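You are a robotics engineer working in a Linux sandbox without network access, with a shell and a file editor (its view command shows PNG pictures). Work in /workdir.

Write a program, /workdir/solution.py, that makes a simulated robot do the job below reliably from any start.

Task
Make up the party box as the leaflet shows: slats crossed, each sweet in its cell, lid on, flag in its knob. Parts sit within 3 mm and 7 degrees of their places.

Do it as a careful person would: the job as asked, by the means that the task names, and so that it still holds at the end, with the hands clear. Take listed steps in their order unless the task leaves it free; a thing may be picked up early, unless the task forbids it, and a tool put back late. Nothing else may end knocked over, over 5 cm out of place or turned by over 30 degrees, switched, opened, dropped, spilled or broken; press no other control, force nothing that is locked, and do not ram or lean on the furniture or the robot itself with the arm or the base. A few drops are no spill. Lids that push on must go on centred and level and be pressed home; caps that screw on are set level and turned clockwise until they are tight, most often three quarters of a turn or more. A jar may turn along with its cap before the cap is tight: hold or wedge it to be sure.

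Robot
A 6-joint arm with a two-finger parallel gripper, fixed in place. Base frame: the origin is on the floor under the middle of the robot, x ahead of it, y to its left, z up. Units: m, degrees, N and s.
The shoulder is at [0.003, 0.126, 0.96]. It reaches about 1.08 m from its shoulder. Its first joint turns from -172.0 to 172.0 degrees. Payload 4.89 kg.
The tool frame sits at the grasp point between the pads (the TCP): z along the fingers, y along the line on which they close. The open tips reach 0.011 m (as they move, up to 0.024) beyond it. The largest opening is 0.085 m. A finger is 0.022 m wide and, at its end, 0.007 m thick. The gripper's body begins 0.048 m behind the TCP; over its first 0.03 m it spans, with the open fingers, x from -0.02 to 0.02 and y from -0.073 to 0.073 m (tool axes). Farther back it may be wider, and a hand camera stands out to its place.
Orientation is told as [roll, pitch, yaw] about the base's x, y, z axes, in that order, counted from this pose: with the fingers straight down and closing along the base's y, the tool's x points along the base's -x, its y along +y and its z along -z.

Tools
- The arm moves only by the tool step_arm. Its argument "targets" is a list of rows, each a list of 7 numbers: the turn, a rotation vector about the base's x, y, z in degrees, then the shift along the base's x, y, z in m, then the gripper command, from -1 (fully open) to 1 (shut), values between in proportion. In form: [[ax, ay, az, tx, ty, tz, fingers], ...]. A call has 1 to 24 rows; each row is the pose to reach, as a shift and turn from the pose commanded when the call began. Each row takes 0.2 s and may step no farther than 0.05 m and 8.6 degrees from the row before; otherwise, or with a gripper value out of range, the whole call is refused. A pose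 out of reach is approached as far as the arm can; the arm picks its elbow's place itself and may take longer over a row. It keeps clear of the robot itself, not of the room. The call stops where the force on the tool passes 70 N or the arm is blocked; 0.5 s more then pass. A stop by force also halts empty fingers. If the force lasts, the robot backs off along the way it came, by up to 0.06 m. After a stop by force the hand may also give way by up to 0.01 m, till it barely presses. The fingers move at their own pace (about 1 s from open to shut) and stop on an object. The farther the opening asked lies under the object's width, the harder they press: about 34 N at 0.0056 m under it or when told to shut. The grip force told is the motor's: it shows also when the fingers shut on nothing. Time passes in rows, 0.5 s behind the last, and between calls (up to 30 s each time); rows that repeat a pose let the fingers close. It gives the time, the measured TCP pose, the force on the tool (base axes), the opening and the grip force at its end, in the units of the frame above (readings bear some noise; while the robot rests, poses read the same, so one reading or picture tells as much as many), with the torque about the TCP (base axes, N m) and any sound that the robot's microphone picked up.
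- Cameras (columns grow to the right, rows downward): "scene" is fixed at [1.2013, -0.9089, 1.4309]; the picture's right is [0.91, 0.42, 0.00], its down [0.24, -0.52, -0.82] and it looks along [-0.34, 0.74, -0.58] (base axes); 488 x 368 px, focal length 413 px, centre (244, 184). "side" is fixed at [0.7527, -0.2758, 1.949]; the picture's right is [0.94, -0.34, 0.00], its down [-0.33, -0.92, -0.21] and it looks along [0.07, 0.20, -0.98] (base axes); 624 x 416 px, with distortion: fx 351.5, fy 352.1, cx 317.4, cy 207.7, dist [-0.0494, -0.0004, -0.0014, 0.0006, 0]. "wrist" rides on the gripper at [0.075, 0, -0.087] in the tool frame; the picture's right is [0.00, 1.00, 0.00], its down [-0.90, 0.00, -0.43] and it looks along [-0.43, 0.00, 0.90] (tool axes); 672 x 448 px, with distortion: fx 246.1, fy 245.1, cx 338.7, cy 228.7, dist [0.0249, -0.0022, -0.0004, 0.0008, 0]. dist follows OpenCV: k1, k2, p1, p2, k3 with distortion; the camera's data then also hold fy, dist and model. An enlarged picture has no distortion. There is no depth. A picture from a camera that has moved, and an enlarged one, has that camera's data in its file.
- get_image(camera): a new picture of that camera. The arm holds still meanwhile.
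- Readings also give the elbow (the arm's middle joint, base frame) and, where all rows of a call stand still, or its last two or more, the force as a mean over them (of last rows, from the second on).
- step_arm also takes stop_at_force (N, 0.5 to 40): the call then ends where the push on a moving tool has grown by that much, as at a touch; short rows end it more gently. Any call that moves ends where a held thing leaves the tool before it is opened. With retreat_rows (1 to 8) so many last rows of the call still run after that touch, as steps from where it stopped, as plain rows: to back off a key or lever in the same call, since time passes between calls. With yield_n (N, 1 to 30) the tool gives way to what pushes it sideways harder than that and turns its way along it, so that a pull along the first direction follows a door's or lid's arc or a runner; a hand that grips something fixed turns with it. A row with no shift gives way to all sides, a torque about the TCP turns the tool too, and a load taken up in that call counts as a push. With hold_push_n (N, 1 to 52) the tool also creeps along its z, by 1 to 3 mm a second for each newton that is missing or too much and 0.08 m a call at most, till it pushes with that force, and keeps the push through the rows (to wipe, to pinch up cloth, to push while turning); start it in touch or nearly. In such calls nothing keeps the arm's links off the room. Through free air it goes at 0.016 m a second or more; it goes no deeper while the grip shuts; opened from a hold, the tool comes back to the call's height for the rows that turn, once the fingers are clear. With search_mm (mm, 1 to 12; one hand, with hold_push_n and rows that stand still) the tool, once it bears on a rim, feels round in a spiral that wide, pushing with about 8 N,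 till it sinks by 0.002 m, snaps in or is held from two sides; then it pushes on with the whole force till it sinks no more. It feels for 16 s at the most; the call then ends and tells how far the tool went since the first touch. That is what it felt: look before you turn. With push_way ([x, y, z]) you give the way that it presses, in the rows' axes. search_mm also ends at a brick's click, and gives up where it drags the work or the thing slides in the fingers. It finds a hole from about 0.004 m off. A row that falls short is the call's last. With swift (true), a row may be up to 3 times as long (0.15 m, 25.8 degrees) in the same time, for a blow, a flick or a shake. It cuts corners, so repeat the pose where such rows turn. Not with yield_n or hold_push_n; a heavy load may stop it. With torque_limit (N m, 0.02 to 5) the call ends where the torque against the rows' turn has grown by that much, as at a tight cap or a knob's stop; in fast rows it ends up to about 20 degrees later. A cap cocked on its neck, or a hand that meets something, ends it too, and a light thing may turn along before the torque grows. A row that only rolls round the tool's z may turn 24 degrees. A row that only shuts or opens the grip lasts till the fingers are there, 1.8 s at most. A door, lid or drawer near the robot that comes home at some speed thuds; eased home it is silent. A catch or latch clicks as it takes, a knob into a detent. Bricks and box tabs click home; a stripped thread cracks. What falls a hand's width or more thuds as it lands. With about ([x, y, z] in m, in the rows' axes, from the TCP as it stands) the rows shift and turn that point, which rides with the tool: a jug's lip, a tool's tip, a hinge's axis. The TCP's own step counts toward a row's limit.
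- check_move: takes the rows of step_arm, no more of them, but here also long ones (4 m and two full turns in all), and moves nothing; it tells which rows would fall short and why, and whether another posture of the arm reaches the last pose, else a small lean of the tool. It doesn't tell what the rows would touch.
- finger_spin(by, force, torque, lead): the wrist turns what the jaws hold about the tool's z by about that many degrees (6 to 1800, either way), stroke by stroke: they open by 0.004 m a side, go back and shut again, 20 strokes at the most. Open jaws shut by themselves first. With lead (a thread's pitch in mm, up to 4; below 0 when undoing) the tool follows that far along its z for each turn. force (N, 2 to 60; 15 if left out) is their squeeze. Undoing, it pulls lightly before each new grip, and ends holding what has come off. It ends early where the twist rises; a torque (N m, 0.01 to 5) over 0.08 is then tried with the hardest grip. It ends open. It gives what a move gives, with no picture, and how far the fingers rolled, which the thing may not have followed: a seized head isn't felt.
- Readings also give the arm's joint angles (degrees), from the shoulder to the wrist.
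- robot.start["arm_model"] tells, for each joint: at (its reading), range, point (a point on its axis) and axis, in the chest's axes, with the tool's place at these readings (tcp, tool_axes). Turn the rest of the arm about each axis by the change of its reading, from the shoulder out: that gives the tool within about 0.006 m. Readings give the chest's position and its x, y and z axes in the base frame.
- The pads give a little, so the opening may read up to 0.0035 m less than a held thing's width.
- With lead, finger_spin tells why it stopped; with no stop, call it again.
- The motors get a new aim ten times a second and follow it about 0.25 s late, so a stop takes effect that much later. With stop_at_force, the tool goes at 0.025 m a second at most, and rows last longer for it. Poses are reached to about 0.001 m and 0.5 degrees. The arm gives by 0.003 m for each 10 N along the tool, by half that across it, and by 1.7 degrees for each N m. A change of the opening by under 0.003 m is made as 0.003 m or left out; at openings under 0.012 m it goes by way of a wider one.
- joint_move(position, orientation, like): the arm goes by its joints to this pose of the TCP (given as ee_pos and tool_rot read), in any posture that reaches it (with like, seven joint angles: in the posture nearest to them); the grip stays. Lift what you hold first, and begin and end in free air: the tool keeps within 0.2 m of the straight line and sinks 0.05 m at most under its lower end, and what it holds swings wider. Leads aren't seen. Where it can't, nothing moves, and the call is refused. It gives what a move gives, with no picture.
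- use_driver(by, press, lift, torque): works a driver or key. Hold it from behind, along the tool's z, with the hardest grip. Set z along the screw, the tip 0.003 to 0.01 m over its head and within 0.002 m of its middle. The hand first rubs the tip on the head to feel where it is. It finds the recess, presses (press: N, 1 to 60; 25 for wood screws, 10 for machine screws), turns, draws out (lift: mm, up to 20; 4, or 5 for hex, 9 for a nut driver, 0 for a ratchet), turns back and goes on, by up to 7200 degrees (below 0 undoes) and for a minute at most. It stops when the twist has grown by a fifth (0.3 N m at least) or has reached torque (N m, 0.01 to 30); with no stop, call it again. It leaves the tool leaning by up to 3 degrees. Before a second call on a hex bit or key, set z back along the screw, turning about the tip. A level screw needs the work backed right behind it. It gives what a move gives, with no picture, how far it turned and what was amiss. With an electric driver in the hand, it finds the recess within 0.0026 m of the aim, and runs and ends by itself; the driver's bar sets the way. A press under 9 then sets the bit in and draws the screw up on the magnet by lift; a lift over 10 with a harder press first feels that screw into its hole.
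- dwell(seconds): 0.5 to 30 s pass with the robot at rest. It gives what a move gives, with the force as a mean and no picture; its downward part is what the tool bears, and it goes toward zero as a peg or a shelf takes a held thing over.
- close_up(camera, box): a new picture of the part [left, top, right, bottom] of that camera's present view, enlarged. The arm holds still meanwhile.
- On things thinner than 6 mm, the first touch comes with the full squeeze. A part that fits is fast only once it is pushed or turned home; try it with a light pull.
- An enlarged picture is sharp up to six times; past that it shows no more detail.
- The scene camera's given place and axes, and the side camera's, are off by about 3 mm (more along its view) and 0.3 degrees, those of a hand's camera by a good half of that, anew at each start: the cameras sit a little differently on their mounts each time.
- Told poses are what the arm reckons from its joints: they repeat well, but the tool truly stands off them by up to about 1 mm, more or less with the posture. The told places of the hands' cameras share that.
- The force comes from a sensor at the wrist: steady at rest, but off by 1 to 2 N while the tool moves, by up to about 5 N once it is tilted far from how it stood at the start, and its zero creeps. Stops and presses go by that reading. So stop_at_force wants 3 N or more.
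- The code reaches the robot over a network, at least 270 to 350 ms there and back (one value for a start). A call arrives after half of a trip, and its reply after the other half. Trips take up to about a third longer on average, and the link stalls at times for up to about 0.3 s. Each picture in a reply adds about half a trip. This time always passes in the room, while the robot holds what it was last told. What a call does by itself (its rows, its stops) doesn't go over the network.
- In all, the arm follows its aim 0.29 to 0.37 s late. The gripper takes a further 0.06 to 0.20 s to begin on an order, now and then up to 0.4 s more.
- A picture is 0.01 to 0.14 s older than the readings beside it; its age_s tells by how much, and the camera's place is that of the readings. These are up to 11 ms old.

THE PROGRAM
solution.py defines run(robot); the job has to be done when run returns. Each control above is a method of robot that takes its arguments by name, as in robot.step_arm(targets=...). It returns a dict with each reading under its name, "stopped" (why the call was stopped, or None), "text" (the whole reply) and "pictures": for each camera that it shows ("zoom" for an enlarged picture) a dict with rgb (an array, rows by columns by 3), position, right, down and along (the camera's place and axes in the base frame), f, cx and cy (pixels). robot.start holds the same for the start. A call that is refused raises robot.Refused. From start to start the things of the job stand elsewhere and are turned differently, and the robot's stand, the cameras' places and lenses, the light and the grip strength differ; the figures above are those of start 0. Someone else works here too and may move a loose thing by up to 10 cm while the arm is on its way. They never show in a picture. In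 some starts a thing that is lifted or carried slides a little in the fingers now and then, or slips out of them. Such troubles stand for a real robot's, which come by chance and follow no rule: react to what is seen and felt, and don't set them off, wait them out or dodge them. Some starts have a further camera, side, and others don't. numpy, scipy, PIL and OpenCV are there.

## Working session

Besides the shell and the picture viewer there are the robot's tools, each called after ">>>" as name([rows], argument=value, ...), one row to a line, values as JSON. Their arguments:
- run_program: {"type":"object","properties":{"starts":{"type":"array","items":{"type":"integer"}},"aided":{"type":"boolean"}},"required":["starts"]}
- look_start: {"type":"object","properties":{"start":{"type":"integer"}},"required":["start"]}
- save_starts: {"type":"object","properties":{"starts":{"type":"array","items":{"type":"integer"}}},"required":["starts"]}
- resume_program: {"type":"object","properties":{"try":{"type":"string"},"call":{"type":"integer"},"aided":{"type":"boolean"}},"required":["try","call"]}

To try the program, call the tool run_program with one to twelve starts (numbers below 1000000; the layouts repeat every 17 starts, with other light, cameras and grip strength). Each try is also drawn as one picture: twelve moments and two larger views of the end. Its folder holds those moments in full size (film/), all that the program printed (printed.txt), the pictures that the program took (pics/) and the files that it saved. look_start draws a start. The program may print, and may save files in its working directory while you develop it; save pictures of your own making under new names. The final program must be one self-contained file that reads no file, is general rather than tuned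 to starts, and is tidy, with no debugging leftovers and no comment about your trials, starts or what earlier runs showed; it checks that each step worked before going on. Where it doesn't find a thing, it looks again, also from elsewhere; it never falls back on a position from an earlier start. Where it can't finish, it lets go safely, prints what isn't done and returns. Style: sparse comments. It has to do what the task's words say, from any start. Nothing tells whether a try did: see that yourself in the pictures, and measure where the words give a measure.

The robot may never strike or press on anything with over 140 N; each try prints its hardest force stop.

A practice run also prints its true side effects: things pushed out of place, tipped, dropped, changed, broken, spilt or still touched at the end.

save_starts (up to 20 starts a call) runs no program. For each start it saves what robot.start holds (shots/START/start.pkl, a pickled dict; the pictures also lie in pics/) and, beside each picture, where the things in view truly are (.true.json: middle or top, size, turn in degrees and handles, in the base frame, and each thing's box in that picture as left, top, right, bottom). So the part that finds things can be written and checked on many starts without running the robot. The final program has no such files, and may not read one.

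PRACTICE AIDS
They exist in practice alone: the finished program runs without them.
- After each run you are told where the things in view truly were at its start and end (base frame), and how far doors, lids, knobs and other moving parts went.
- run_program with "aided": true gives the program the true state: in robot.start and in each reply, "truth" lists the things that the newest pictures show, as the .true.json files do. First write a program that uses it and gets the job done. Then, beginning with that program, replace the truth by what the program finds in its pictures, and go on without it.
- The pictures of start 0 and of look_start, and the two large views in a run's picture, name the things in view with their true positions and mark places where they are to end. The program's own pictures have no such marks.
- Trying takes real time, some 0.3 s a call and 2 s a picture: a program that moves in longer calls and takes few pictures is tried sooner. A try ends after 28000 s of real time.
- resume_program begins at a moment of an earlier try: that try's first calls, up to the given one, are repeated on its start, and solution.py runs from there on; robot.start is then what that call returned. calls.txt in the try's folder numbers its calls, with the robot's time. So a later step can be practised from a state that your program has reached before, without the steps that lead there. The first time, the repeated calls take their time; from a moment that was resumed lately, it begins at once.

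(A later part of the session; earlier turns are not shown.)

```bash
cd /workdir; ls runs/003_start3 runs/003_start3/pics; cat runs/003_start3/calls.txt | head; cat > mont.py <<'EOF'
import sys, cv2, numpy as np
def mont(files, out, cols=3, w=640):
    ims=[cv2.imread(f) if isinstance(f,str) else f for f in files]
    h=max(int(i.shape[0]*w/i.shape[1]) for i in ims)
    tiles=[]
    for f,i in zip(files,ims):
        r=cv2.resize(i,(w,int(i.shape[0]*w/i.shape[1])),interpolation=cv2.INTER_CUBIC if w>i.shape[1] else cv2.INTER_AREA)
        t=np.zeros((h,w,3),np.uint8); t[:r.shape[0]]=r
        if isinstance(f,str): cv2.putText(t,f.split('/')[-1],(4,14),0,0.5,(0,0,255),1)
        tiles.append(t)
    while len(tiles)%cols: tiles.append(np.zeros_like(tiles[0]))
    cv2.imwrite(out,np.vstack([np.hstack(tiles[i:i+cols]) for i in range(0,len(tiles),cols)]))
if __name__=="__main__":
    mont(sys.argv[4:],sys.argv[1],int(sys.argv[2]),int(sys.argv[3]))
EOF
f=($(ls runs/003_start3/pics/*zoom*.png)); python3 mont.py v/a.png 2 900 ${f[0]} ${f[1]} ${f[9]} ${f[10]}; python3 mont.py v/b.png 3 640 ${f[@]:2:7}; python3 mont.py v/c.png 2 900 ${f[@]:11:3}
```

```text
runs/003_start3:
calls.txt
film
film.png
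pics
printed.txt
solution.py

runs/003_start3/pics:
000_scene.json
000_scene.png
000_side.json
000_side.png
000_wrist.json
000_wrist.png
001_zoom.json
001_zoom.png
002_zoom.json
002_zoom.png
003_zoom.json
003_zoom.png
004_zoom.json
004_zoom.png
005_zoom.json
005_zoom.png
006_zoom.json
006_zoom.png
007_zoom.json
007_zoom.png
008_zoom.json
008_zoom.png
009_zoom.json
009_zoom.png
010_zoom.json
010_zoom.png
011_zoom.json
011_zoom.png
013_zoom.json
013_zoom.png
014_zoom.json
014_zoom.png
015_zoom.json
015_zoom.png
1 0.2 s close_up
2 0.8 s close_up
3 1.2 s close_up
4 1.8 s close_up
5 2.3 s close_up
6 2.8 s close_up
7 3.3 s close_up
8 3.8 s close_up
9 4.3 s close_up
10 4.8 s close_up
```

View /workdir/v/a.png

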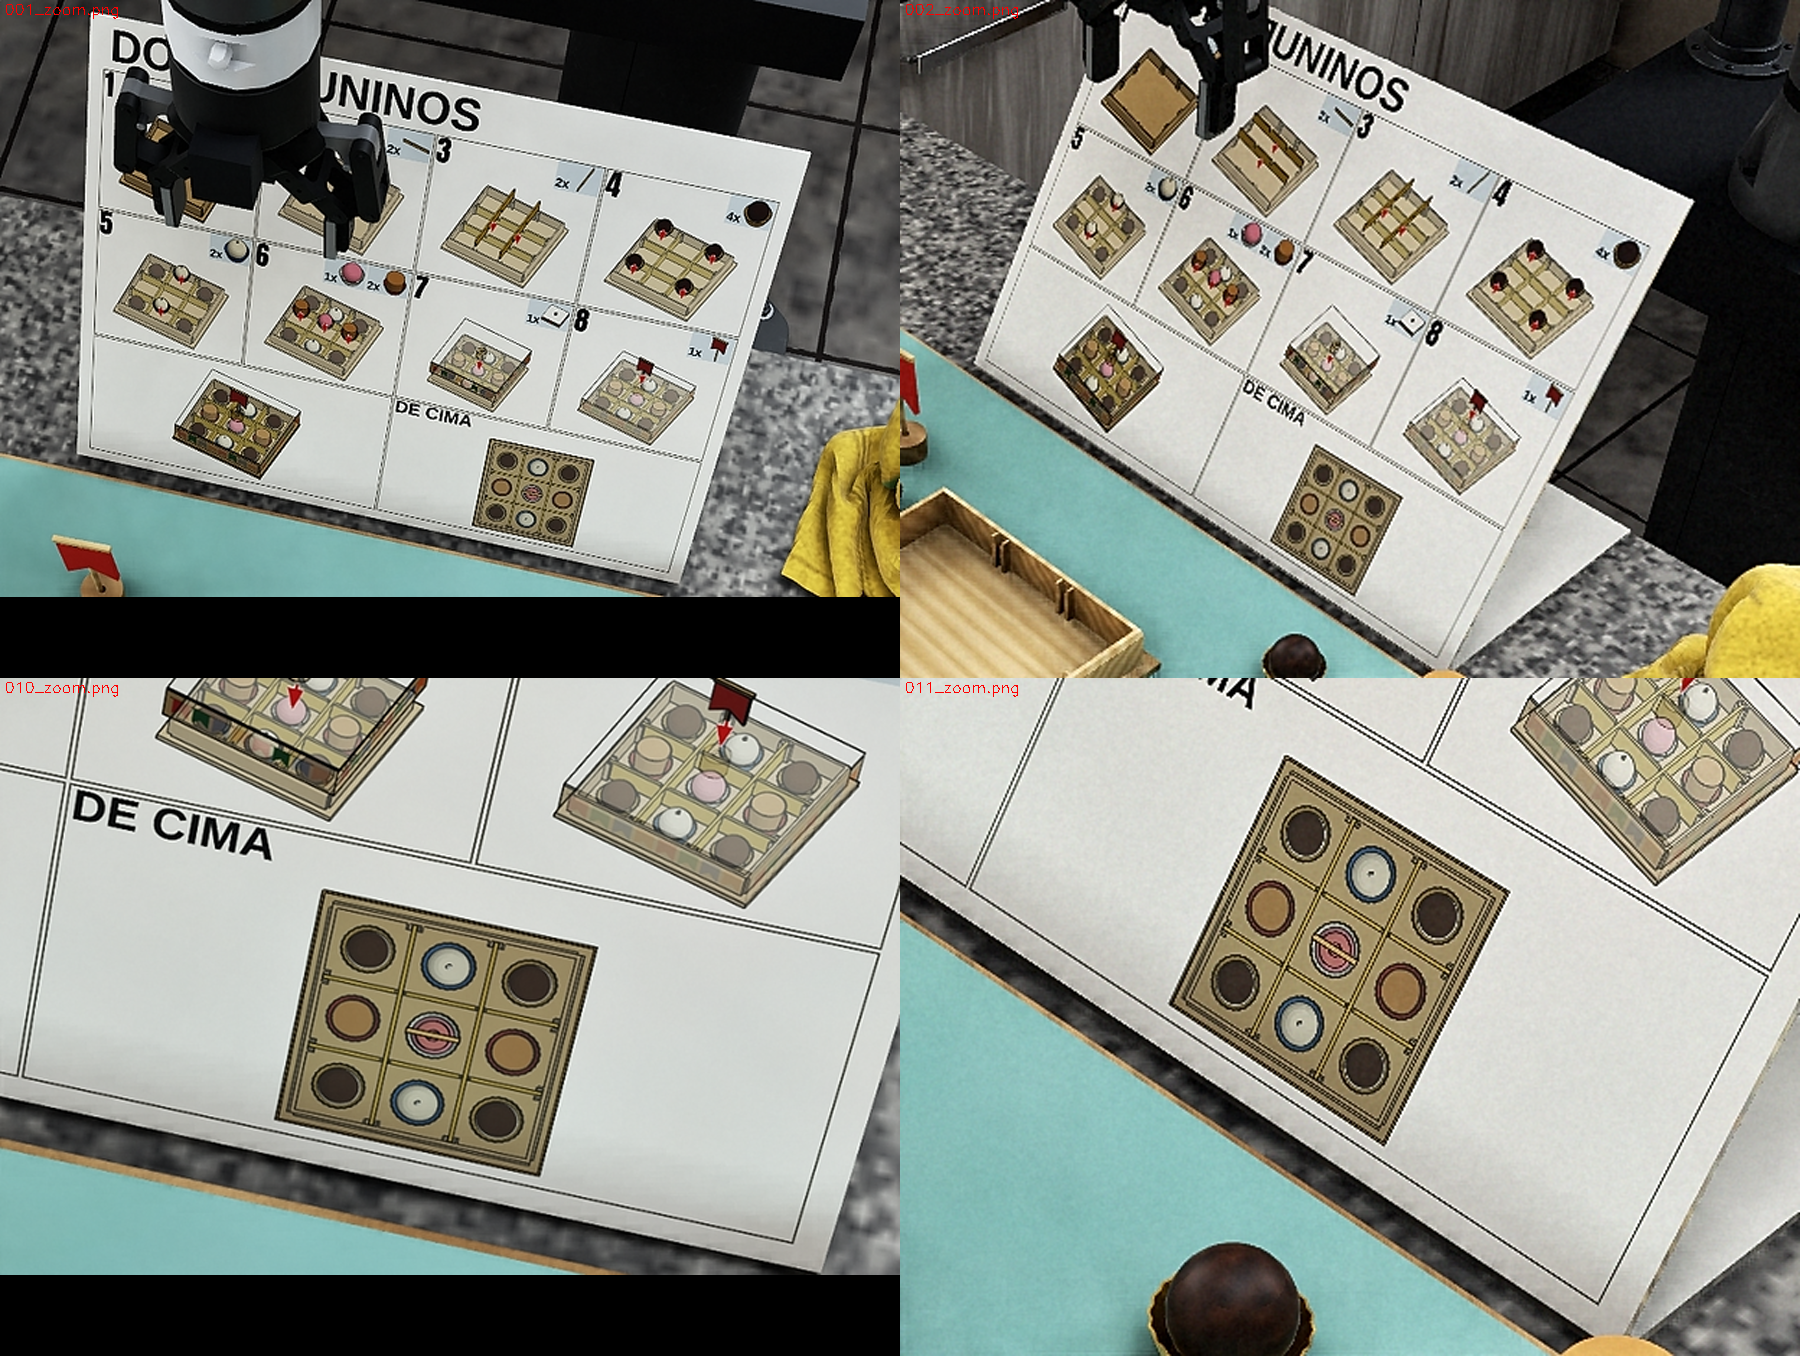

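View /workdir/v/b.png

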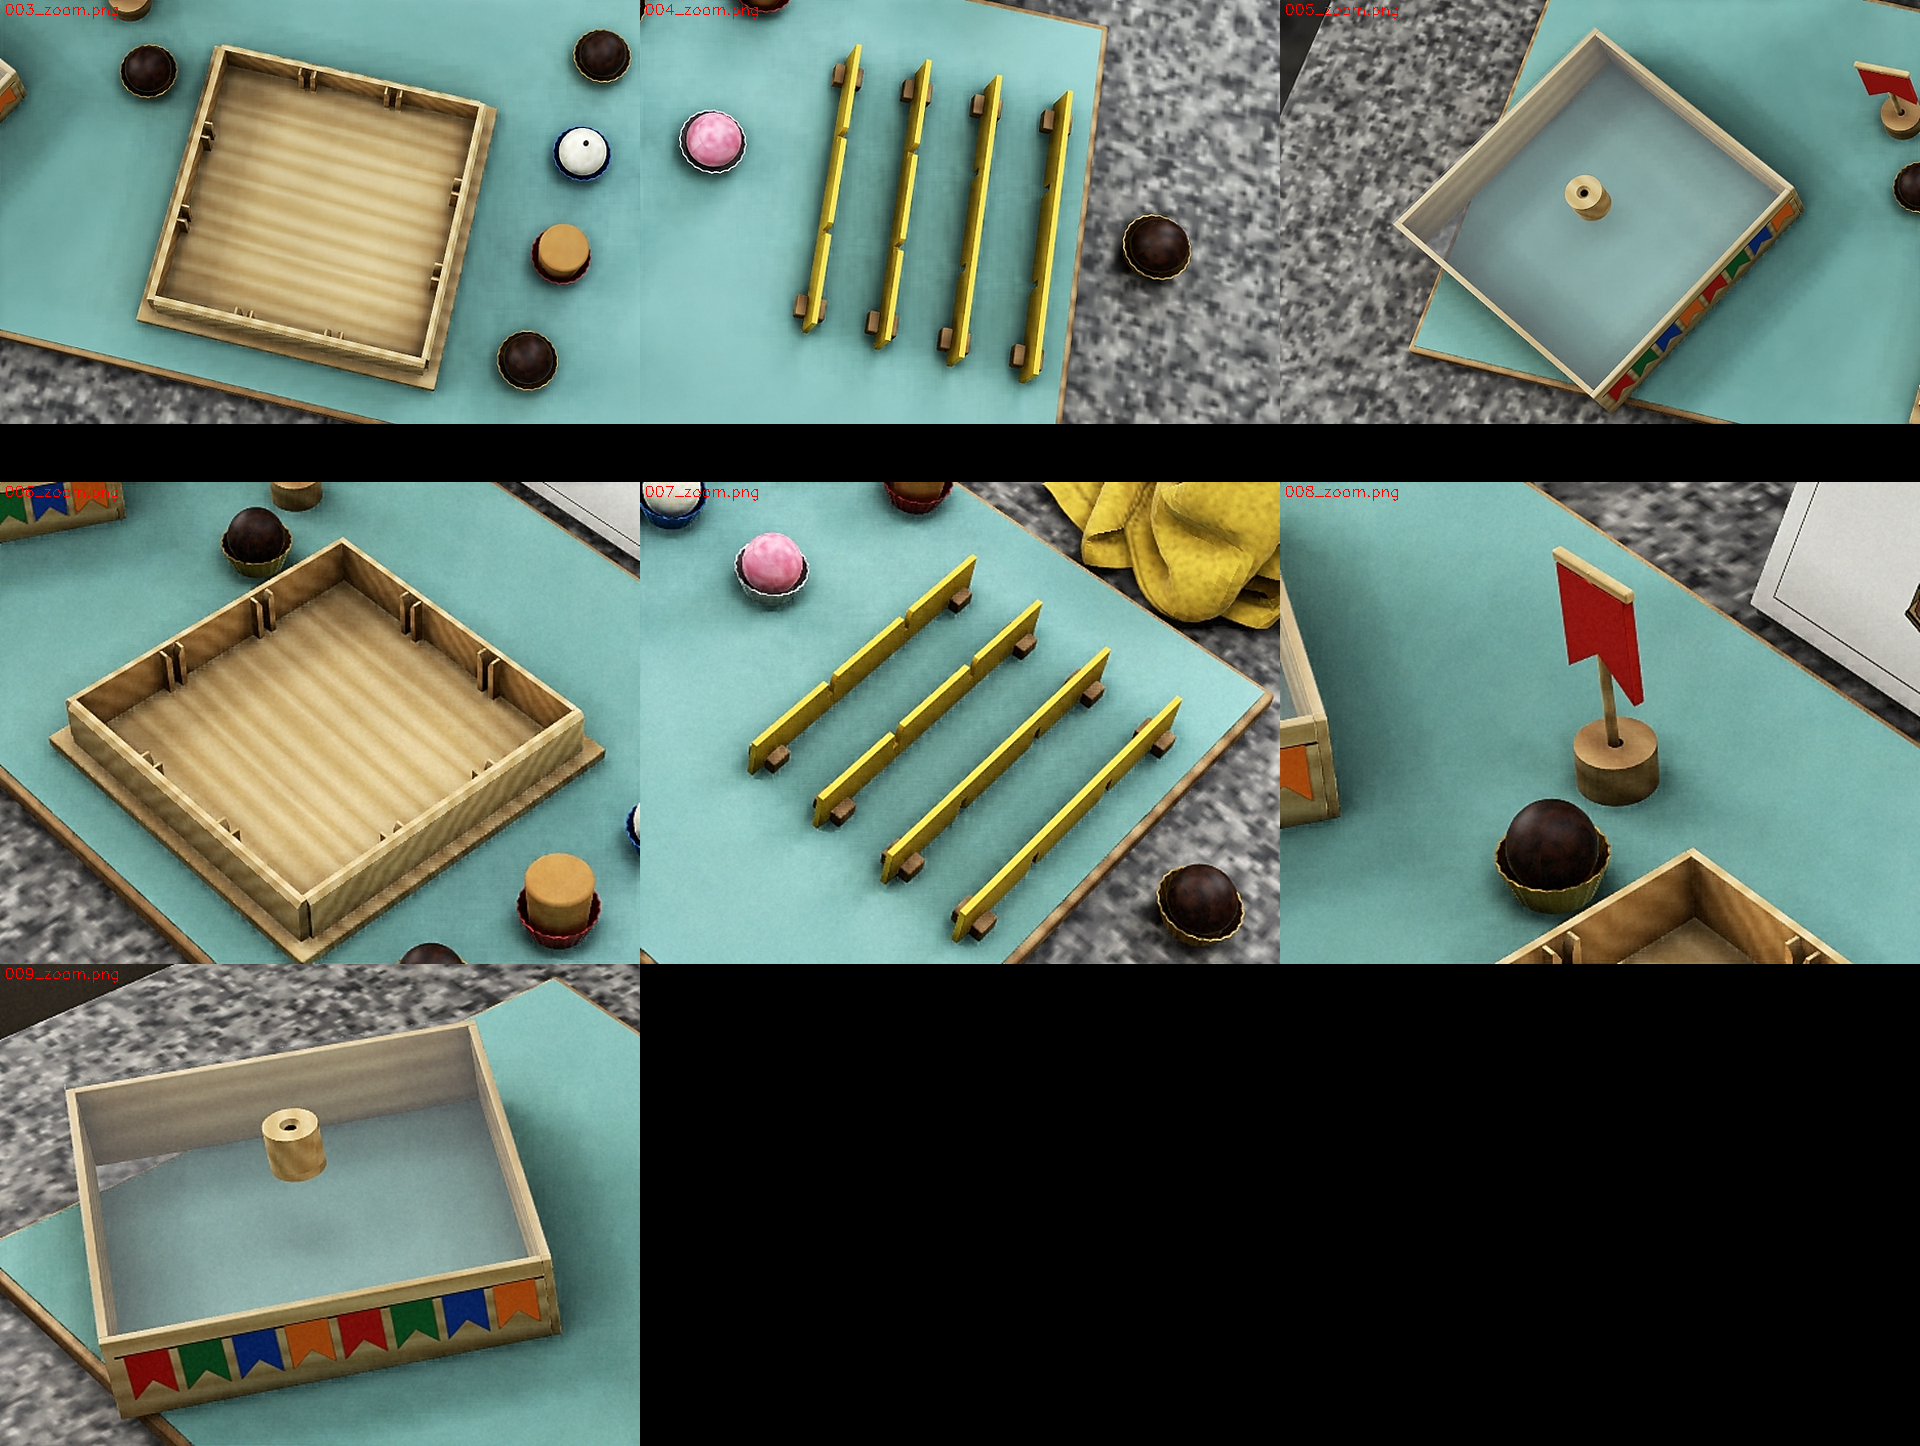

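View /workdir/v/c.png

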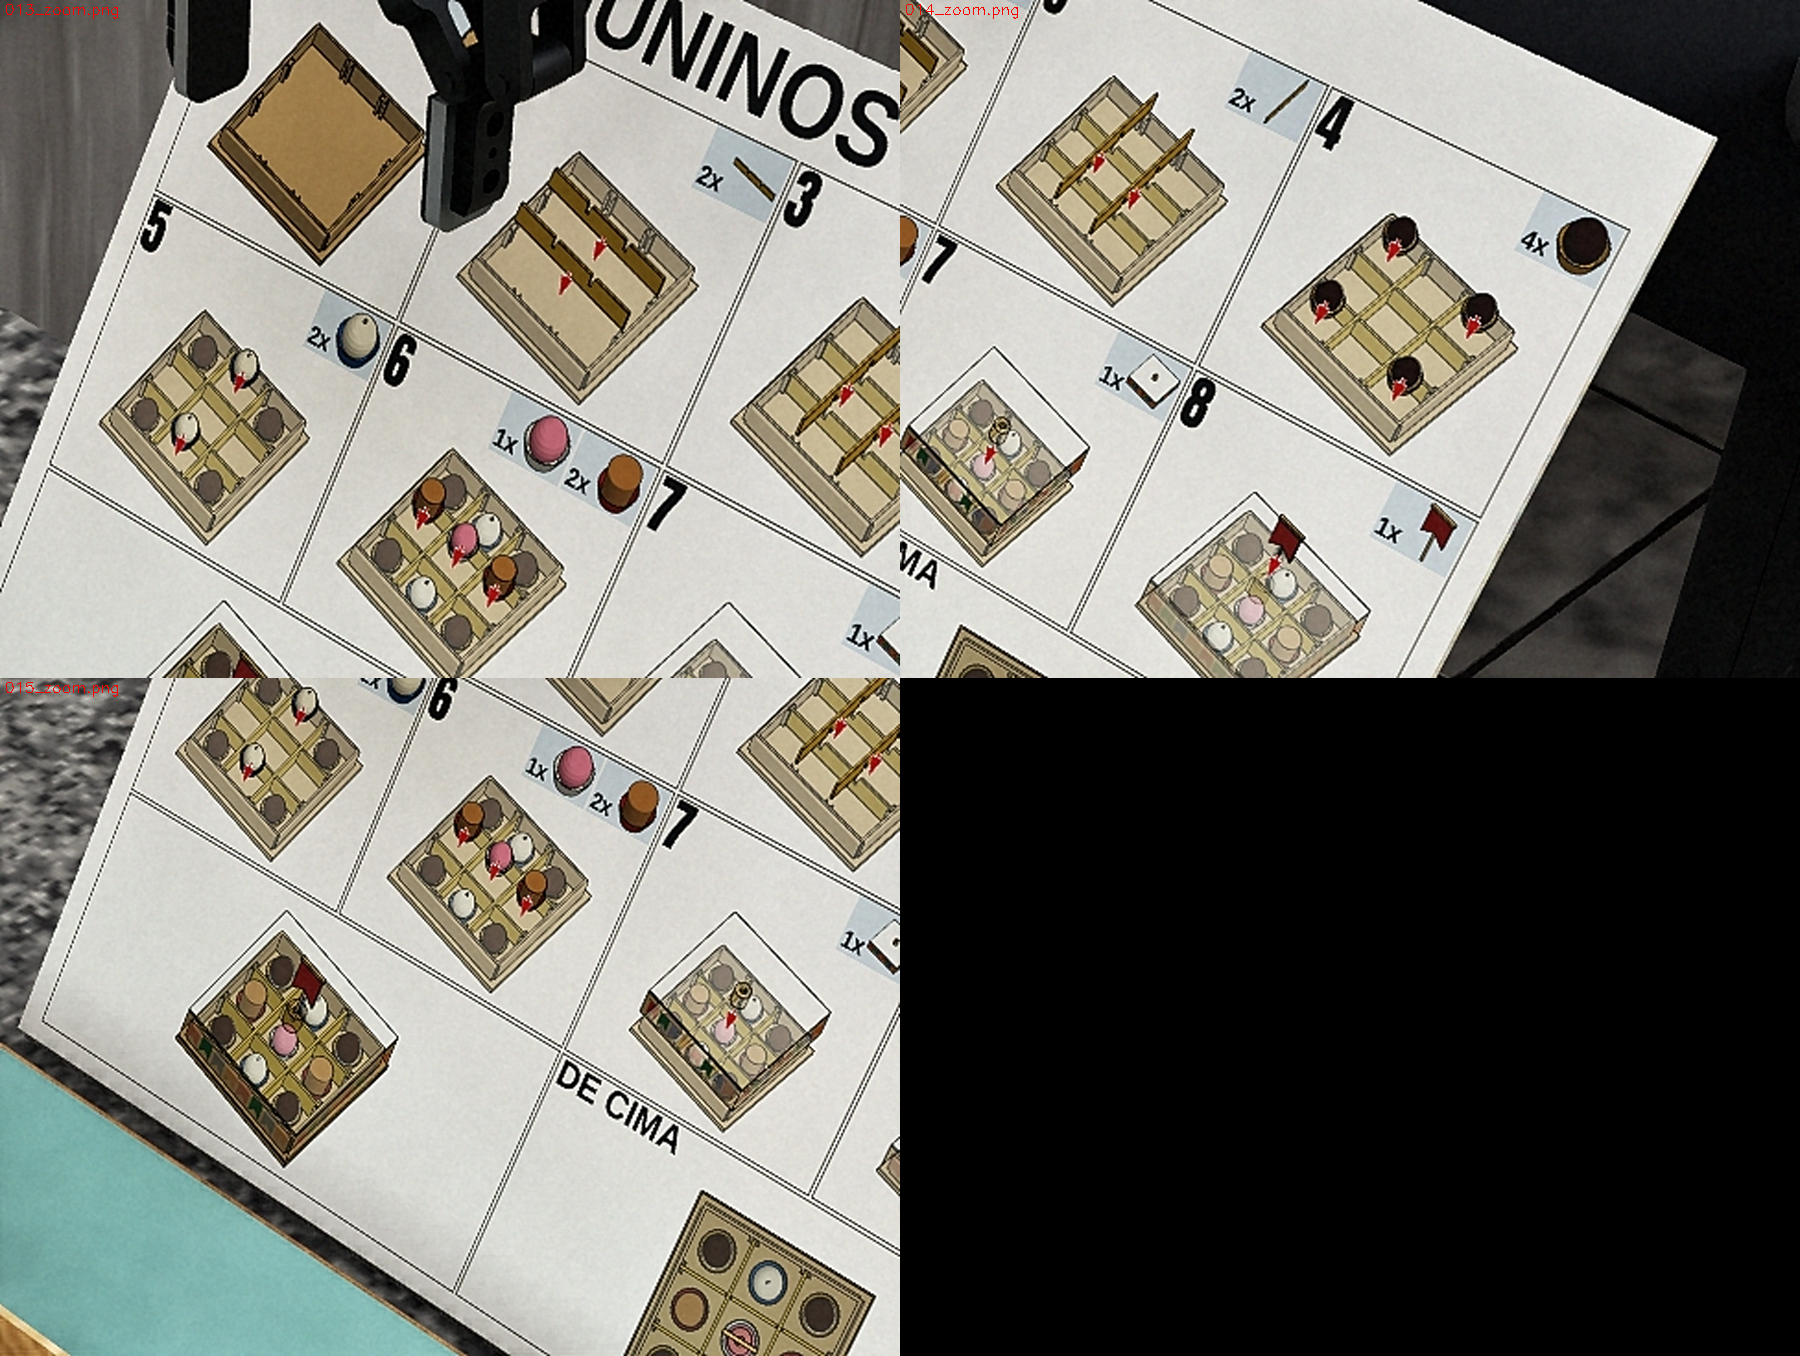

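```bash
cd /workdir; python3 -c "
import json,glob
for i in (3,13,10):
  for c in ['scene','side','wrist']:
    for t in json.load(open(f'shots/{i}/pics/000_{c}.true.json'))['things']:
        if 'leaf' in t['name']: print(i,c,t)
"; python3 mont.py v/a.png 3 660 shots/{13,12,11,10,6,5}/pics/000_side.png;  python3 mont.py v/b.png 3 660 shots/{13,12,11,10,6,5}/pics/000_wrist.png
```

```text
3 scene {'name': 'sweets leaflet', 'centre': [0.51, -0.13, 0.873], 'size': [0.42, 0.193, 0.265], 'yaw': 90.0, 'tilt': 0, 'foot_top_z': [0.74, 1.005], 'box': [223, 21, 414, 198]}
3 side {'name': 'sweets leaflet', 'centre': [0.51, -0.13, 0.873], 'size': [0.42, 0.193, 0.265], 'yaw': 90.0, 'tilt': 0, 'foot_top_z': [0.74, 1.005], 'box': [249, 8, 454, 167]}
3 wrist {'name': 'sweets leaflet', 'centre': [0.51, -0.13, 0.873], 'size': [0.42, 0.193, 0.265], 'yaw': 90.0, 'tilt': 0, 'foot_top_z': [0.74, 1.005], 'box': [-18, -10, 698, 203]}
13 scene {'name': 'sweets leaflet', 'centre': [0.606, -0.092, 0.873], 'size': [0.42, 0.193, 0.265], 'yaw': 90.0, 'tilt': 0, 'foot_top_z': [0.74, 1.005], 'box': [60, 54, 221, 217]}
13 side {'name': 'sweets leaflet', 'centre': [0.606, -0.092, 0.873], 'size': [0.42, 0.193, 0.265], 'yaw': 90.0, 'tilt': 0, 'foot_top_z': [0.74, 1.005], 'box': [297, 30, 456, 195]}
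13 wrist {'name': 'sweets leaflet', 'centre': [0.606, -0.092, 0.873], 'size': [0.42, 0.193, 0.265], 'yaw': 90.0, 'tilt': 0, 'foot_top_z': [0.74, 1.005], 'box': [-16, 214, 613, 431]}
10 scene {'name': 'sweets leaflet', 'centre': [0.459, -0.18, 0.873], 'size': [0.42, 0.193, 0.265], 'yaw': 90.0, 'tilt': 0, 'foot_top_z': [0.74, 1.005], 'box': [204, 33, 389, 210]}
10 side {'name': 'sweets leaflet', 'centre': [0.459, -0.18, 0.873], 'size': [0.42, 0.193, 0.265], 'yaw': 90.0, 'tilt': 0, 'foot_top_z': [0.74, 1.005], 'box': [144, 17, 350, 195]}
10 wrist {'name': 'sweets leaflet', 'centre': [0.459, -0.18, 0.873], 'size': [0.42, 0.193, 0.265], 'yaw': 90.0, 'tilt': 0, 'foot_top_z': [0.74, 1.005], 'box': [133, -10, 698, 184]}
```

View /workdir/v/a.png

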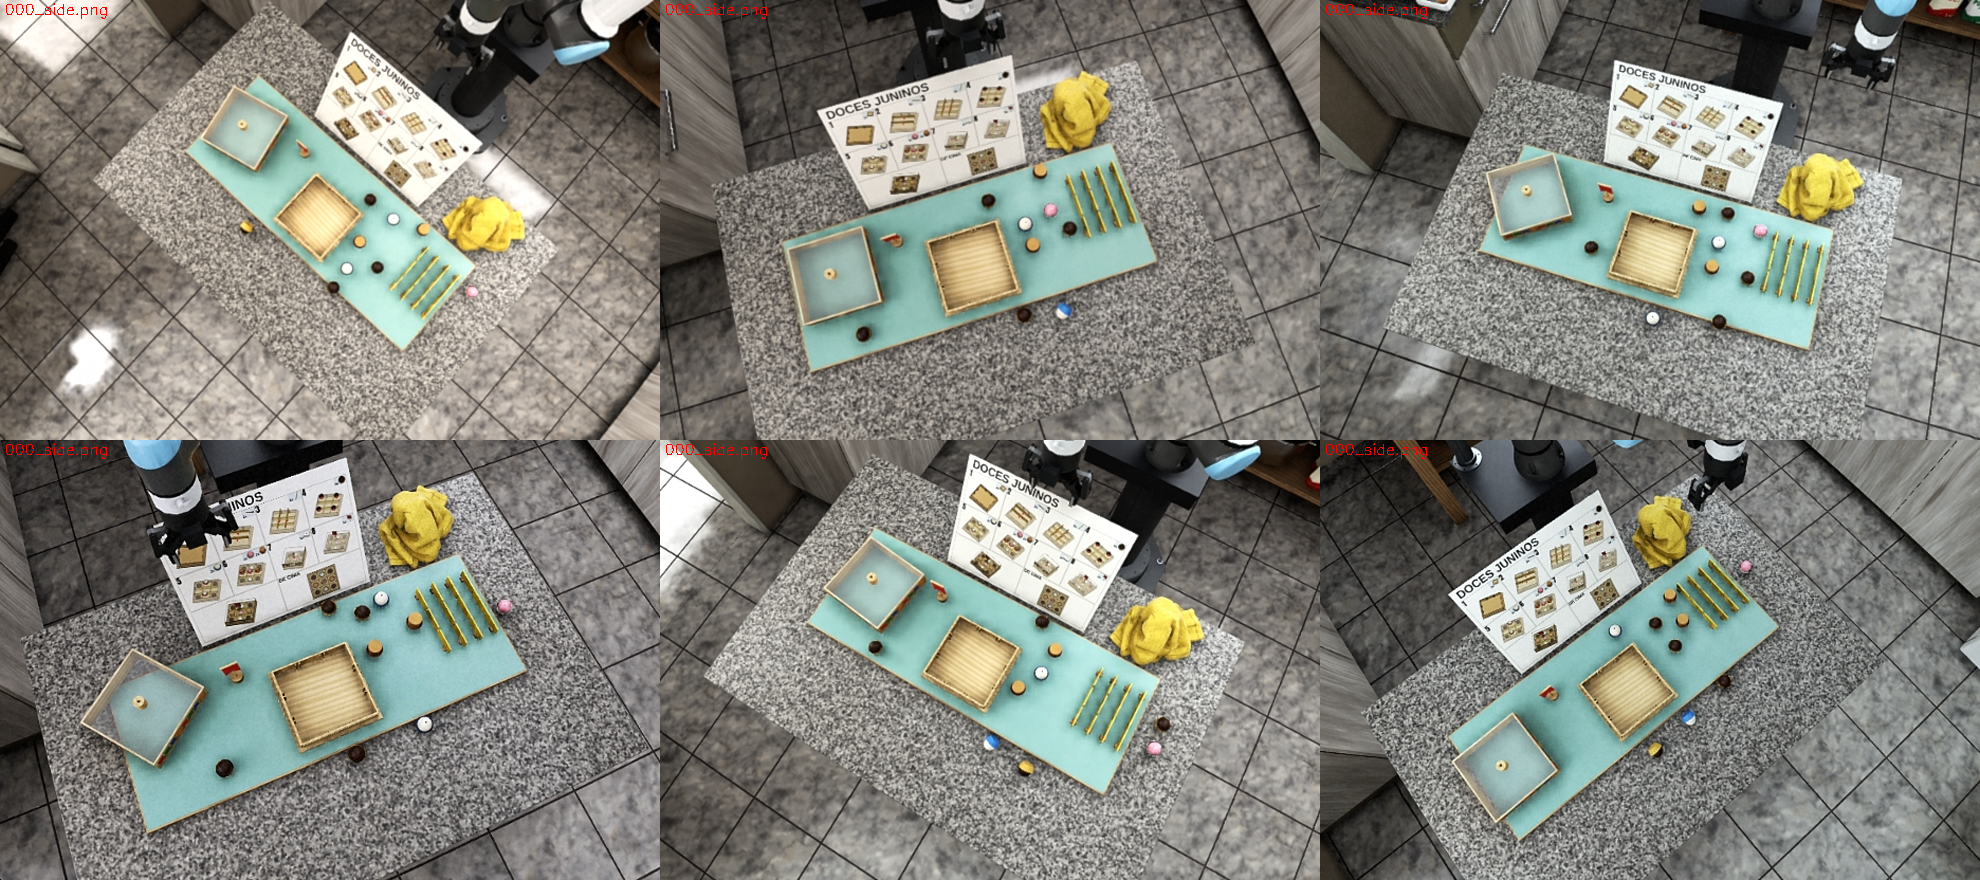

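View /workdir/v/b.png

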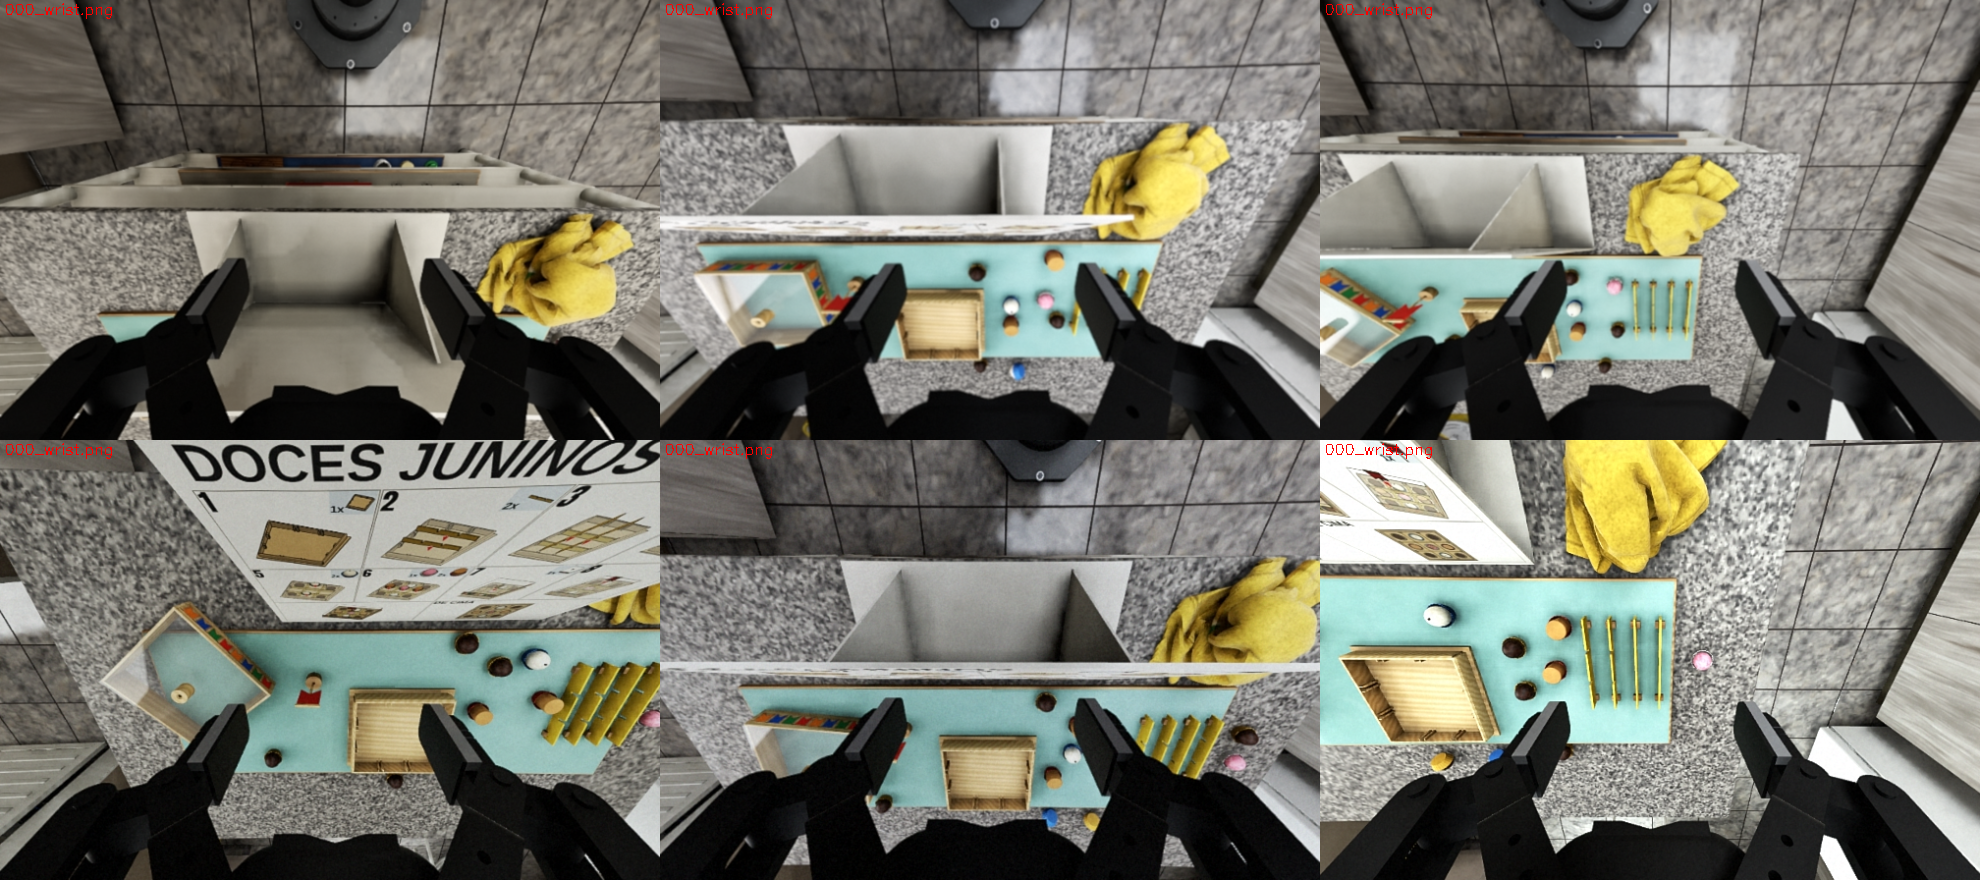

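```bash
cd /workdir; cat > geo.py <<'EOF'
import pickle, json, numpy as np, cv2
def ray(p,u,v):
    x,y=(u-p['cx'])/p['f'],(v-p['cy'])/p.get('fy',p['f'])
    if p.get('dist') is not None:
        K=np.array([[p['f'],0,p['cx']],[0,p.get('fy',p['f']),p['cy']],[0,0,1]])
        x,y=cv2.undistortPoints(np.array([[[u,v]]],float),K,np.array(p['dist'],float))[0,0]
    return x*np.array(p['right'])+y*np.array(p['down'])+np.array(p['along'])
def onz(p,u,v,z):
    d=ray(p,u,v); o=np.array(p['position']); return o+d*(z-o[2])/d[2]
def tri(obs):
    A=np.zeros((3,3));b=np.zeros(3)
    for p,u,v in obs:
        d=ray(p,u,v);d/=np.linalg.norm(d);M=np.eye(3)-np.outer(d,d);A+=M;b+=M@np.array(p['position'])
    return np.linalg.solve(A,b)
EOF
python3 -c "
from geo import *
np.set_printoptions(precision=4,suppress=True)
J=lambda n: json.load(open(f'runs/003_start3/pics/{n:03d}_zoom.json'))
a,b=J(1),J(2); sa,sb=624/900,488/900
print('leaflet top right',tri([(a,811*sa,152*sa),(b,793*sb,200*sb)]))
print('leaflet bot left',tri([(a,77*sa,454*sa),(b,75*sb,361*sb)]))
a,b=J(3),J(6); sa,sb=624/640,488/640
for A,B in [((217,44),(343,538)),((487,103),(584,713)),((428,366),(305,905)),((147,298),(66,704))]:
    print(tri([(a,A[0]*sa,A[1]*sa),(b,B[0]*sb,(B[1]-482)*sb)]))
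print(pickle.load(open('shots/3/start.pkl','rb'))['arm_model'])
"

```

```text
leaflet top right [0.4592 0.0807 1.0083]
leaflet bot left [ 0.6101 -0.3348  0.7525]
[ 0.7372 -0.2172  0.7832]
[ 0.7388 -0.0394  0.7877]
[ 0.9125 -0.0381  0.7888]
[ 0.9113 -0.2157  0.7823]
{'at': [-37.54, 8.81, 0.0, 103.08, 111.93, 90.03, -37.57], 'range': [[-170.0, 170.0], [-95.0, 112.0], [0.0, 0.0], [2.0, 164.0], [-66.0, 273.0], [-170.0, 170.0], [-175.0, 175.0]], 'point': [[0.06, 0.0, 0.0], [0.1441, 0.1094, 0.0], [0.1441, 0.1094, 0.0], [0.1159, -0.0341, 0.42], [0.4043, -0.2558, 0.2738], [0.4817, -0.1551, 0.2738], [0.561, -0.2161, 0.1739]], 'axis': [[0.0, 0.0, 1.0], [0.6093, 0.7929, 0.0], [0.0, 0.0, 0.0], [0.6093, 0.7929, 0.0], [-0.6093, -0.7929, 0.0], [-0.7929, 0.6093, -0.0007], [0.0002, -0.0009, -1.0]], 'slides': [False, False, False, False, False, False, False], 'tcp': [0.561, -0.2162, 0.0318], 'tool_axes': [[-1.0, -0.0005, -0.0002], [-0.0005, 1.0, -0.0009], [0.0002, -0.0009, -1.0]]}
```

```bash
cd /workdir; cat > kin.py <<'EOF'
import numpy as np
from scipy.spatial.transform import Rotation as Rot
B0=np.array([0.06,0,0.96]); Z=np.array([0,0,1.])
def ik(p,z,flip=1):
    """vectorised over z (N,3). returns dict of link points"""
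    w3=p-0.242*z-B0
    r=np.hypot(w3[:,0],w3[:,1])
    q1=np.arctan2(w3[:,1],w3[:,0])-np.arcsin(0.134/r)
    e=np.stack([np.cos(q1),np.sin(q1),0*q1],1); a=np.stack([-np.sin(q1),np.cos(q1),0*q1],1)
    g=flip*np.cross(z,a); g/=np.linalg.norm(g,axis=1)[:,None]
    w1=w3-0.1*g-0.134*a
    x=(w1*e).sum(1); h=w1[:,2]; d=np.hypot(x,h)
    c=(d*d-0.425**2-0.392**2)/(2*0.425*0.392)
    ok=c<np.cos(np.radians(4))
    q4=np.arccos(np.clip(c,-1,1))
    q2=np.arctan2(x,h)-np.arctan2(0.392*np.sin(q4),0.425+0.392*np.cos(q4))
    el=0.425*(e*np.sin(q2)[:,None]+Z*np.cos(q2)[:,None])
    caps=[(0.138*a,el+0.138*a,0.05),(el+0.027*a,el+0.147*a,0.058),(el+0.007*a,w1+0.007*a,0.04),(w1-0.01*a,w1+0.13*a,0.04),(w1+0.134*a-0.01*g,w3+0.01*g,0.04),(w3-0.02*z,w3+0.16*z,0.042)]
    return ok,[(A+B0,B+B0,r) for A,B,r in caps],np.degrees(q4)
def clear(caps,cx,cy):
    o=np.array([cx+0.0965,cy,0.745]); up=np.array([-0.142,0,0.26]); L=np.linalg.norm(up); up/=L; n=np.cross([0,1,0],up)
    best=9
    for A,B,r in caps:
        for t in np.linspace(0,1,25):
            P=A+(B-A)*t-o
            s=P@up; dd=np.sqrt((s-np.clip(s,0,L))**2+(P[:,1]-np.clip(P[:,1],-.21,.21))**2+(P@n)**2)-r
            best=np.minimum(best,dd)
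            best=np.minimum(best,P[:,2]+0.745-r-0.752)
    return best
EOF
python3 -c "
from kin import *
import json
T,A=np.meshgrid(np.radians(np.arange(0,80,2.5)),np.radians(np.arange(-180,180,5)))
T,A=T.ravel(),A.ravel()
z=np.stack([np.sin(T)*np.cos(A),np.sin(T)*np.sin(A),-np.cos(T)],1)
for i in range(17):
    seen={}
    for c in ['scene','side','wrist']:
        for t in json.load(open(f'shots/{i}/pics/000_{c}.true.json'))['things']:
            seen[(t['name'],tuple(t['centre']))]=t
    sl=min(k[1] for k in seen if 'slat' in k[0]); cx,cy=sl[0]-0.25,sl[1]-0.295
    items=[(k[0],np.array(k[1])+[0,0,0.012],t['tilt']) for k,t in seen.items() if ('sweet' in k[0] and 'leaf' not in k[0]) or 'fudge' in k[0]]
    items+=[(k[0],np.array(k[1])+[0,0,0.03],0) for k,t in seen.items() if 'lid' in k[0]]
    bx=sl[0]+0.07
    items+=[('cell%d%d'%(a,b),np.array([bx+a*.056,cy+b*.056,0.785]),0) for a,b in [(0,0),(1,-1),(1,1)]]
    print('start',i)
    for n,p,tl in items:
        ok,caps,q4=ik(p,z); c=np.where(ok,clear(caps,cx,cy),-9)
        if c[0]>0.02 and tl==0: continue
        j=np.argmax(c); good=c>0.01
        k=np.argmin(np.where(good,T-c*0.1,99))
        print('   %-18s'%n,p.round(3),tl,'vertical %.3f'%c[0],'best %.3f at tilt %.0f az %.0f'%(c[j],np.degrees(T[j]),np.degrees(A[j])),'| least tilt', ('%.0f az %.0f q4 %.0f'%(np.degrees(T[k]),np.degrees(A[k]),q4[k]) if good.any() else None))
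"

```

```text
start 0
   chocolate sweet    [ 0.996 -0.081  0.768] 108 vertical -9.000 best 0.051 at tilt 20 az -10 | least tilt 10 az -5 q4 30
start 1
   chocolate sweet    [0.981 0.054 0.769] 108 vertical -0.036 best 0.055 at tilt 12 az -5 | least tilt 5 az 5 q4 28
   coconut sweet      [ 0.975 -0.101  0.769] 0 vertical -0.032 best 0.054 at tilt 15 az -35 | least tilt 5 az -10 q4 29
start 2
   chocolate sweet    [ 0.917 -0.379  0.781] 0 vertical -9.000 best 0.019 at tilt 18 az -45 | least tilt 10 az -25 q4 31
   chocolate sweet    [ 0.693 -0.058  0.781] 0 vertical 0.004 best 0.065 at tilt 18 az -180 | least tilt 2 az -175 q4 98
   chocolate sweet    [ 1.046 -0.148  0.769] 108 vertical -9.000 best -0.004 at tilt 32 az -5 | least tilt None
   strawberry sweet   [ 0.719 -0.127  0.781] 0 vertical 0.018 best 0.066 at tilt 15 az -180 | least tilt 0 az -180 q4 93
   window lid         [ 0.825 -0.584  0.815] 0 vertical -9.000 best 0.077 at tilt 45 az 20 | least tilt 15 az 0 q4 17
   cell1-1            [ 0.936 -0.286  0.785] 0 vertical -0.032 best 0.038 at tilt 15 az -40 | least tilt 5 az -20 q4 28
start 3
   coconut sweet      [0.97  0.053 0.769] 0 vertical -0.001 best 0.056 at tilt 10 az -20 | least tilt 2 az 5 q4 28
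start 4
   chocolate sweet    [ 0.947 -0.371  0.781] 0 vertical -9.000 best 0.029 at tilt 25 az -35 | least tilt 15 az -20 q4 28
   peanut fudge       [0.645 0.006 0.78 ] 0 vertical 0.013 best 0.065 at tilt 15 az -180 | least tilt 0 az -180 q4 109
   window lid         [ 0.862 -0.553  0.815] 0 vertical -9.000 best 0.026 at tilt 60 az 5 | least tilt 20 az -45 q4 29
start 5
   chocolate sweet    [ 0.944 -0.27   0.768] 108 vertical -0.048 best 0.049 at tilt 22 az -20 | least tilt 7 az -20 q4 33
   coconut sweet      [ 0.936 -0.152  0.768] 108 vertical 0.038 best 0.056 at tilt 5 az -40 | least tilt 0 az -180 q4 34
   coconut sweet      [ 0.625 -0.154  0.781] 0 vertical 0.016 best 0.067 at tilt 12 az -180 | least tilt 0 az -180 q4 109
start 6
   chocolate sweet    [1.041 0.067 0.768] 108 vertical -9.000 best 0.014 at tilt 30 az 10 | least tilt 28 az 10 q4 38
   chocolate sweet    [ 0.693 -0.076  0.781] 0 vertical 0.001 best 0.064 at tilt 20 az -180 | least tilt 2 az -175 q4 98
   chocolate sweet    [ 0.966 -0.414  0.781] 0 vertical -9.000 best 0.015 at tilt 68 az 35 | least tilt 68 az 35 q4 15
   coconut sweet      [ 1.029 -0.037  0.769] 108 vertical -9.000 best 0.021 at tilt 28 az 0 | least tilt 20 az 0 q4 33
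   window lid         [ 0.822 -0.507  0.815] 0 vertical 0.014 best 0.082 at tilt 40 az 40 | least tilt 0 az -180 q4 14
   cell1-1            [ 0.936 -0.236  0.785] 0 vertical 0.017 best 0.048 at tilt 12 az -35 | least tilt 0 az -180 q4 23
start 7
   chocolate sweet    [1.018 0.051 0.769] 0 vertical -9.000 best 0.030 at tilt 25 az 5 | least tilt 15 az 5 q4 29
   chocolate sweet    [ 0.951 -0.369  0.781] 0 vertical -9.000 best 0.017 at tilt 60 az 20 | least tilt 55 az 35 q4 38
   coconut sweet      [ 1.039 -0.079  0.769] 0 vertical -9.000 best 0.011 at tilt 30 az -5 | least tilt 28 az -5 q4 38
start 8
   chocolate sweet    [ 1.037 -0.245  0.769] 0 vertical -9.000 best -0.018 at tilt 35 az -20 | least tilt None
   chocolate sweet    [ 0.705 -0.001  0.781] 0 vertical 0.020 best 0.066 at tilt 15 az -180 | least tilt 0 az -180 q4 98
   chocolate sweet    [ 0.975 -0.368  0.781] 0 vertical -9.000 best 0.008 at tilt 75 az 40 | least tilt None
   coconut sweet      [ 0.978 -0.001  0.781] 0 vertical -0.005 best 0.055 at tilt 15 az 5 | least tilt 2 az 0 q4 24
   strawberry sweet   [ 0.718 -0.151  0.781] 0 vertical 0.015 best 0.065 at tilt 18 az -180 | least tilt 0 az -180 q4 93
   window lid         [ 0.826 -0.584  0.815] 0 vertical -9.000 best 0.076 at tilt 48 az 20 | least tilt 15 az -5 q4 19
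   cell1-1            [ 0.936 -0.286  0.785] 0 vertical -0.032 best 0.038 at tilt 15 az -40 | least tilt 5 az -20 q4 28
start 9
   chocolate sweet    [0.973 0.029 0.781] 0 vertical 0.003 best 0.058 at tilt 15 az 5 | least tilt 2 az 0 q4 27
   chocolate sweet    [ 1.034 -0.091  0.769] 0 vertical -9.000 best 0.013 at tilt 28 az -5 | least tilt 25 az -5 q4 37
   coconut sweet      [1.029 0.1   0.769] 108 vertical -9.000 best 0.022 at tilt 30 az 10 | least tilt 20 az 10 q4 31
start 10
   chocolate sweet    [ 0.588 -0.09   0.781] 0 vertical -0.011 best 0.064 at tilt 20 az -180 | least tilt 5 az -175 q4 114
start 11
   chocolate sweet    [1.049 0.079 0.781] 0 vertical -9.000 best -0.004 at tilt 30 az 10 | least tilt None
   chocolate sweet    [ 0.959 -0.286  0.781] 0 vertical -9.000 best 0.023 at tilt 63 az 45 | least tilt 58 az 60 q4 8
   coconut sweet      [ 1.086 -0.081  0.769] 0 vertical -9.000 best -0.034 at tilt 35 az 20 | least tilt None
   window lid         [ 0.874 -0.489  0.815] 0 vertical -9.000 best 0.090 at tilt 30 az 25 | least tilt 7 az -15 q4 9
   cell1-1            [ 0.986 -0.186  0.785] 0 vertical -9.000 best 0.018 at tilt 18 az -10 | least tilt 12 az -10 q4 32
   cell11             [ 0.986 -0.074  0.785] 0 vertical -9.000 best 0.031 at tilt 15 az -5 | least tilt 5 az -5 q4 23
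start 12
   chocolate sweet    [ 1.072 -0.046  0.769] 0 vertical -9.000 best -0.030 at tilt 35 az -5 | least tilt None
   chocolate sweet    [ 1.002 -0.422  0.781] 0 vertical -9.000 best 0.040 at tilt 50 az 20 | least tilt 38 az 10 q4 6
   coconut sweet      [1.094 0.044 0.769] 108 vertical -9.000 best -0.034 at tilt 35 az 20 | least tilt None
   cell1-1            [ 0.986 -0.186  0.785] 0 vertical -9.000 best 0.018 at tilt 18 az -10 | least tilt 12 az -10 q4 32
   cell11             [ 0.986 -0.074  0.785] 0 vertical -9.000 best 0.031 at tilt 15 az -5 | least tilt 5 az -5 q4 23
start 13
   chocolate sweet    [1.047 0.089 0.781] 0 vertical -9.000 best -0.003 at tilt 30 az 10 | least tilt None
   chocolate sweet    [ 1.094 -0.216  0.768] 108 vertical -9.000 best -0.035 at tilt 48 az -5 | least tilt None
   coconut sweet      [0.981 0.082 0.781] 0 vertical -9.000 best 0.036 at tilt 15 az 15 | least tilt 5 az 5 q4 26
   cell1-1            [ 0.986 -0.136  0.785] 0 vertical -9.000 best 0.025 at tilt 18 az -10 | least tilt 7 az -10 q4 25
   cell11             [ 0.986 -0.024  0.785] 0 vertical -9.000 best 0.035 at tilt 15 az 0 | least tilt 5 az 0 q4 25
start 14
   chocolate sweet    [ 0.695 -0.073  0.781] 0 vertical 0.003 best 0.065 at tilt 18 az -180 | least tilt 2 az -175 q4 97
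   coconut sweet      [1.035 0.069 0.769] 0 vertical -9.000 best 0.019 at tilt 30 az 10 | least tilt 22 az 5 q4 34
   window lid         [ 0.845 -0.545  0.815] 0 vertical -9.000 best 0.079 at tilt 45 az 20 | least tilt 12 az -5 q4 19
   cell1-1            [ 0.936 -0.236  0.785] 0 vertical 0.017 best 0.048 at tilt 12 az -35 | least tilt 0 az -180 q4 23
start 15
   chocolate sweet    [ 0.93  -0.503  0.781] 0 vertical -9.000 best 0.010 at tilt 70 az 25 | least tilt None
   coconut sweet      [ 0.676 -0.201  0.781] 0 vertical 0.015 best 0.066 at tilt 15 az -180 | least tilt 0 az -180 q4 98
   window lid         [ 0.753 -0.635  0.815] 0 vertical -9.000 best 0.076 at tilt 48 az 20 | least tilt 7 az -40 q4 21
start 16
   chocolate sweet    [ 1.018 -0.097  0.769] 0 vertical -9.000 best 0.023 at tilt 25 az -5 | least tilt 18 az -5 q4 32
   chocolate sweet    [ 0.956 -0.506  0.781] 0 vertical -9.000 best 0.025 at tilt 60 az 15 | least tilt 53 az 15 q4 13
   coconut sweet      [ 1.032 -0.171  0.769] 0 vertical -9.000 best 0.003 at tilt 30 az -15 | least tilt None
   cell1-1            [ 0.936 -0.286  0.785] 0 vertical -0.032 best 0.038 at tilt 15 az -40 | least tilt 5 az -20 q4 28
```

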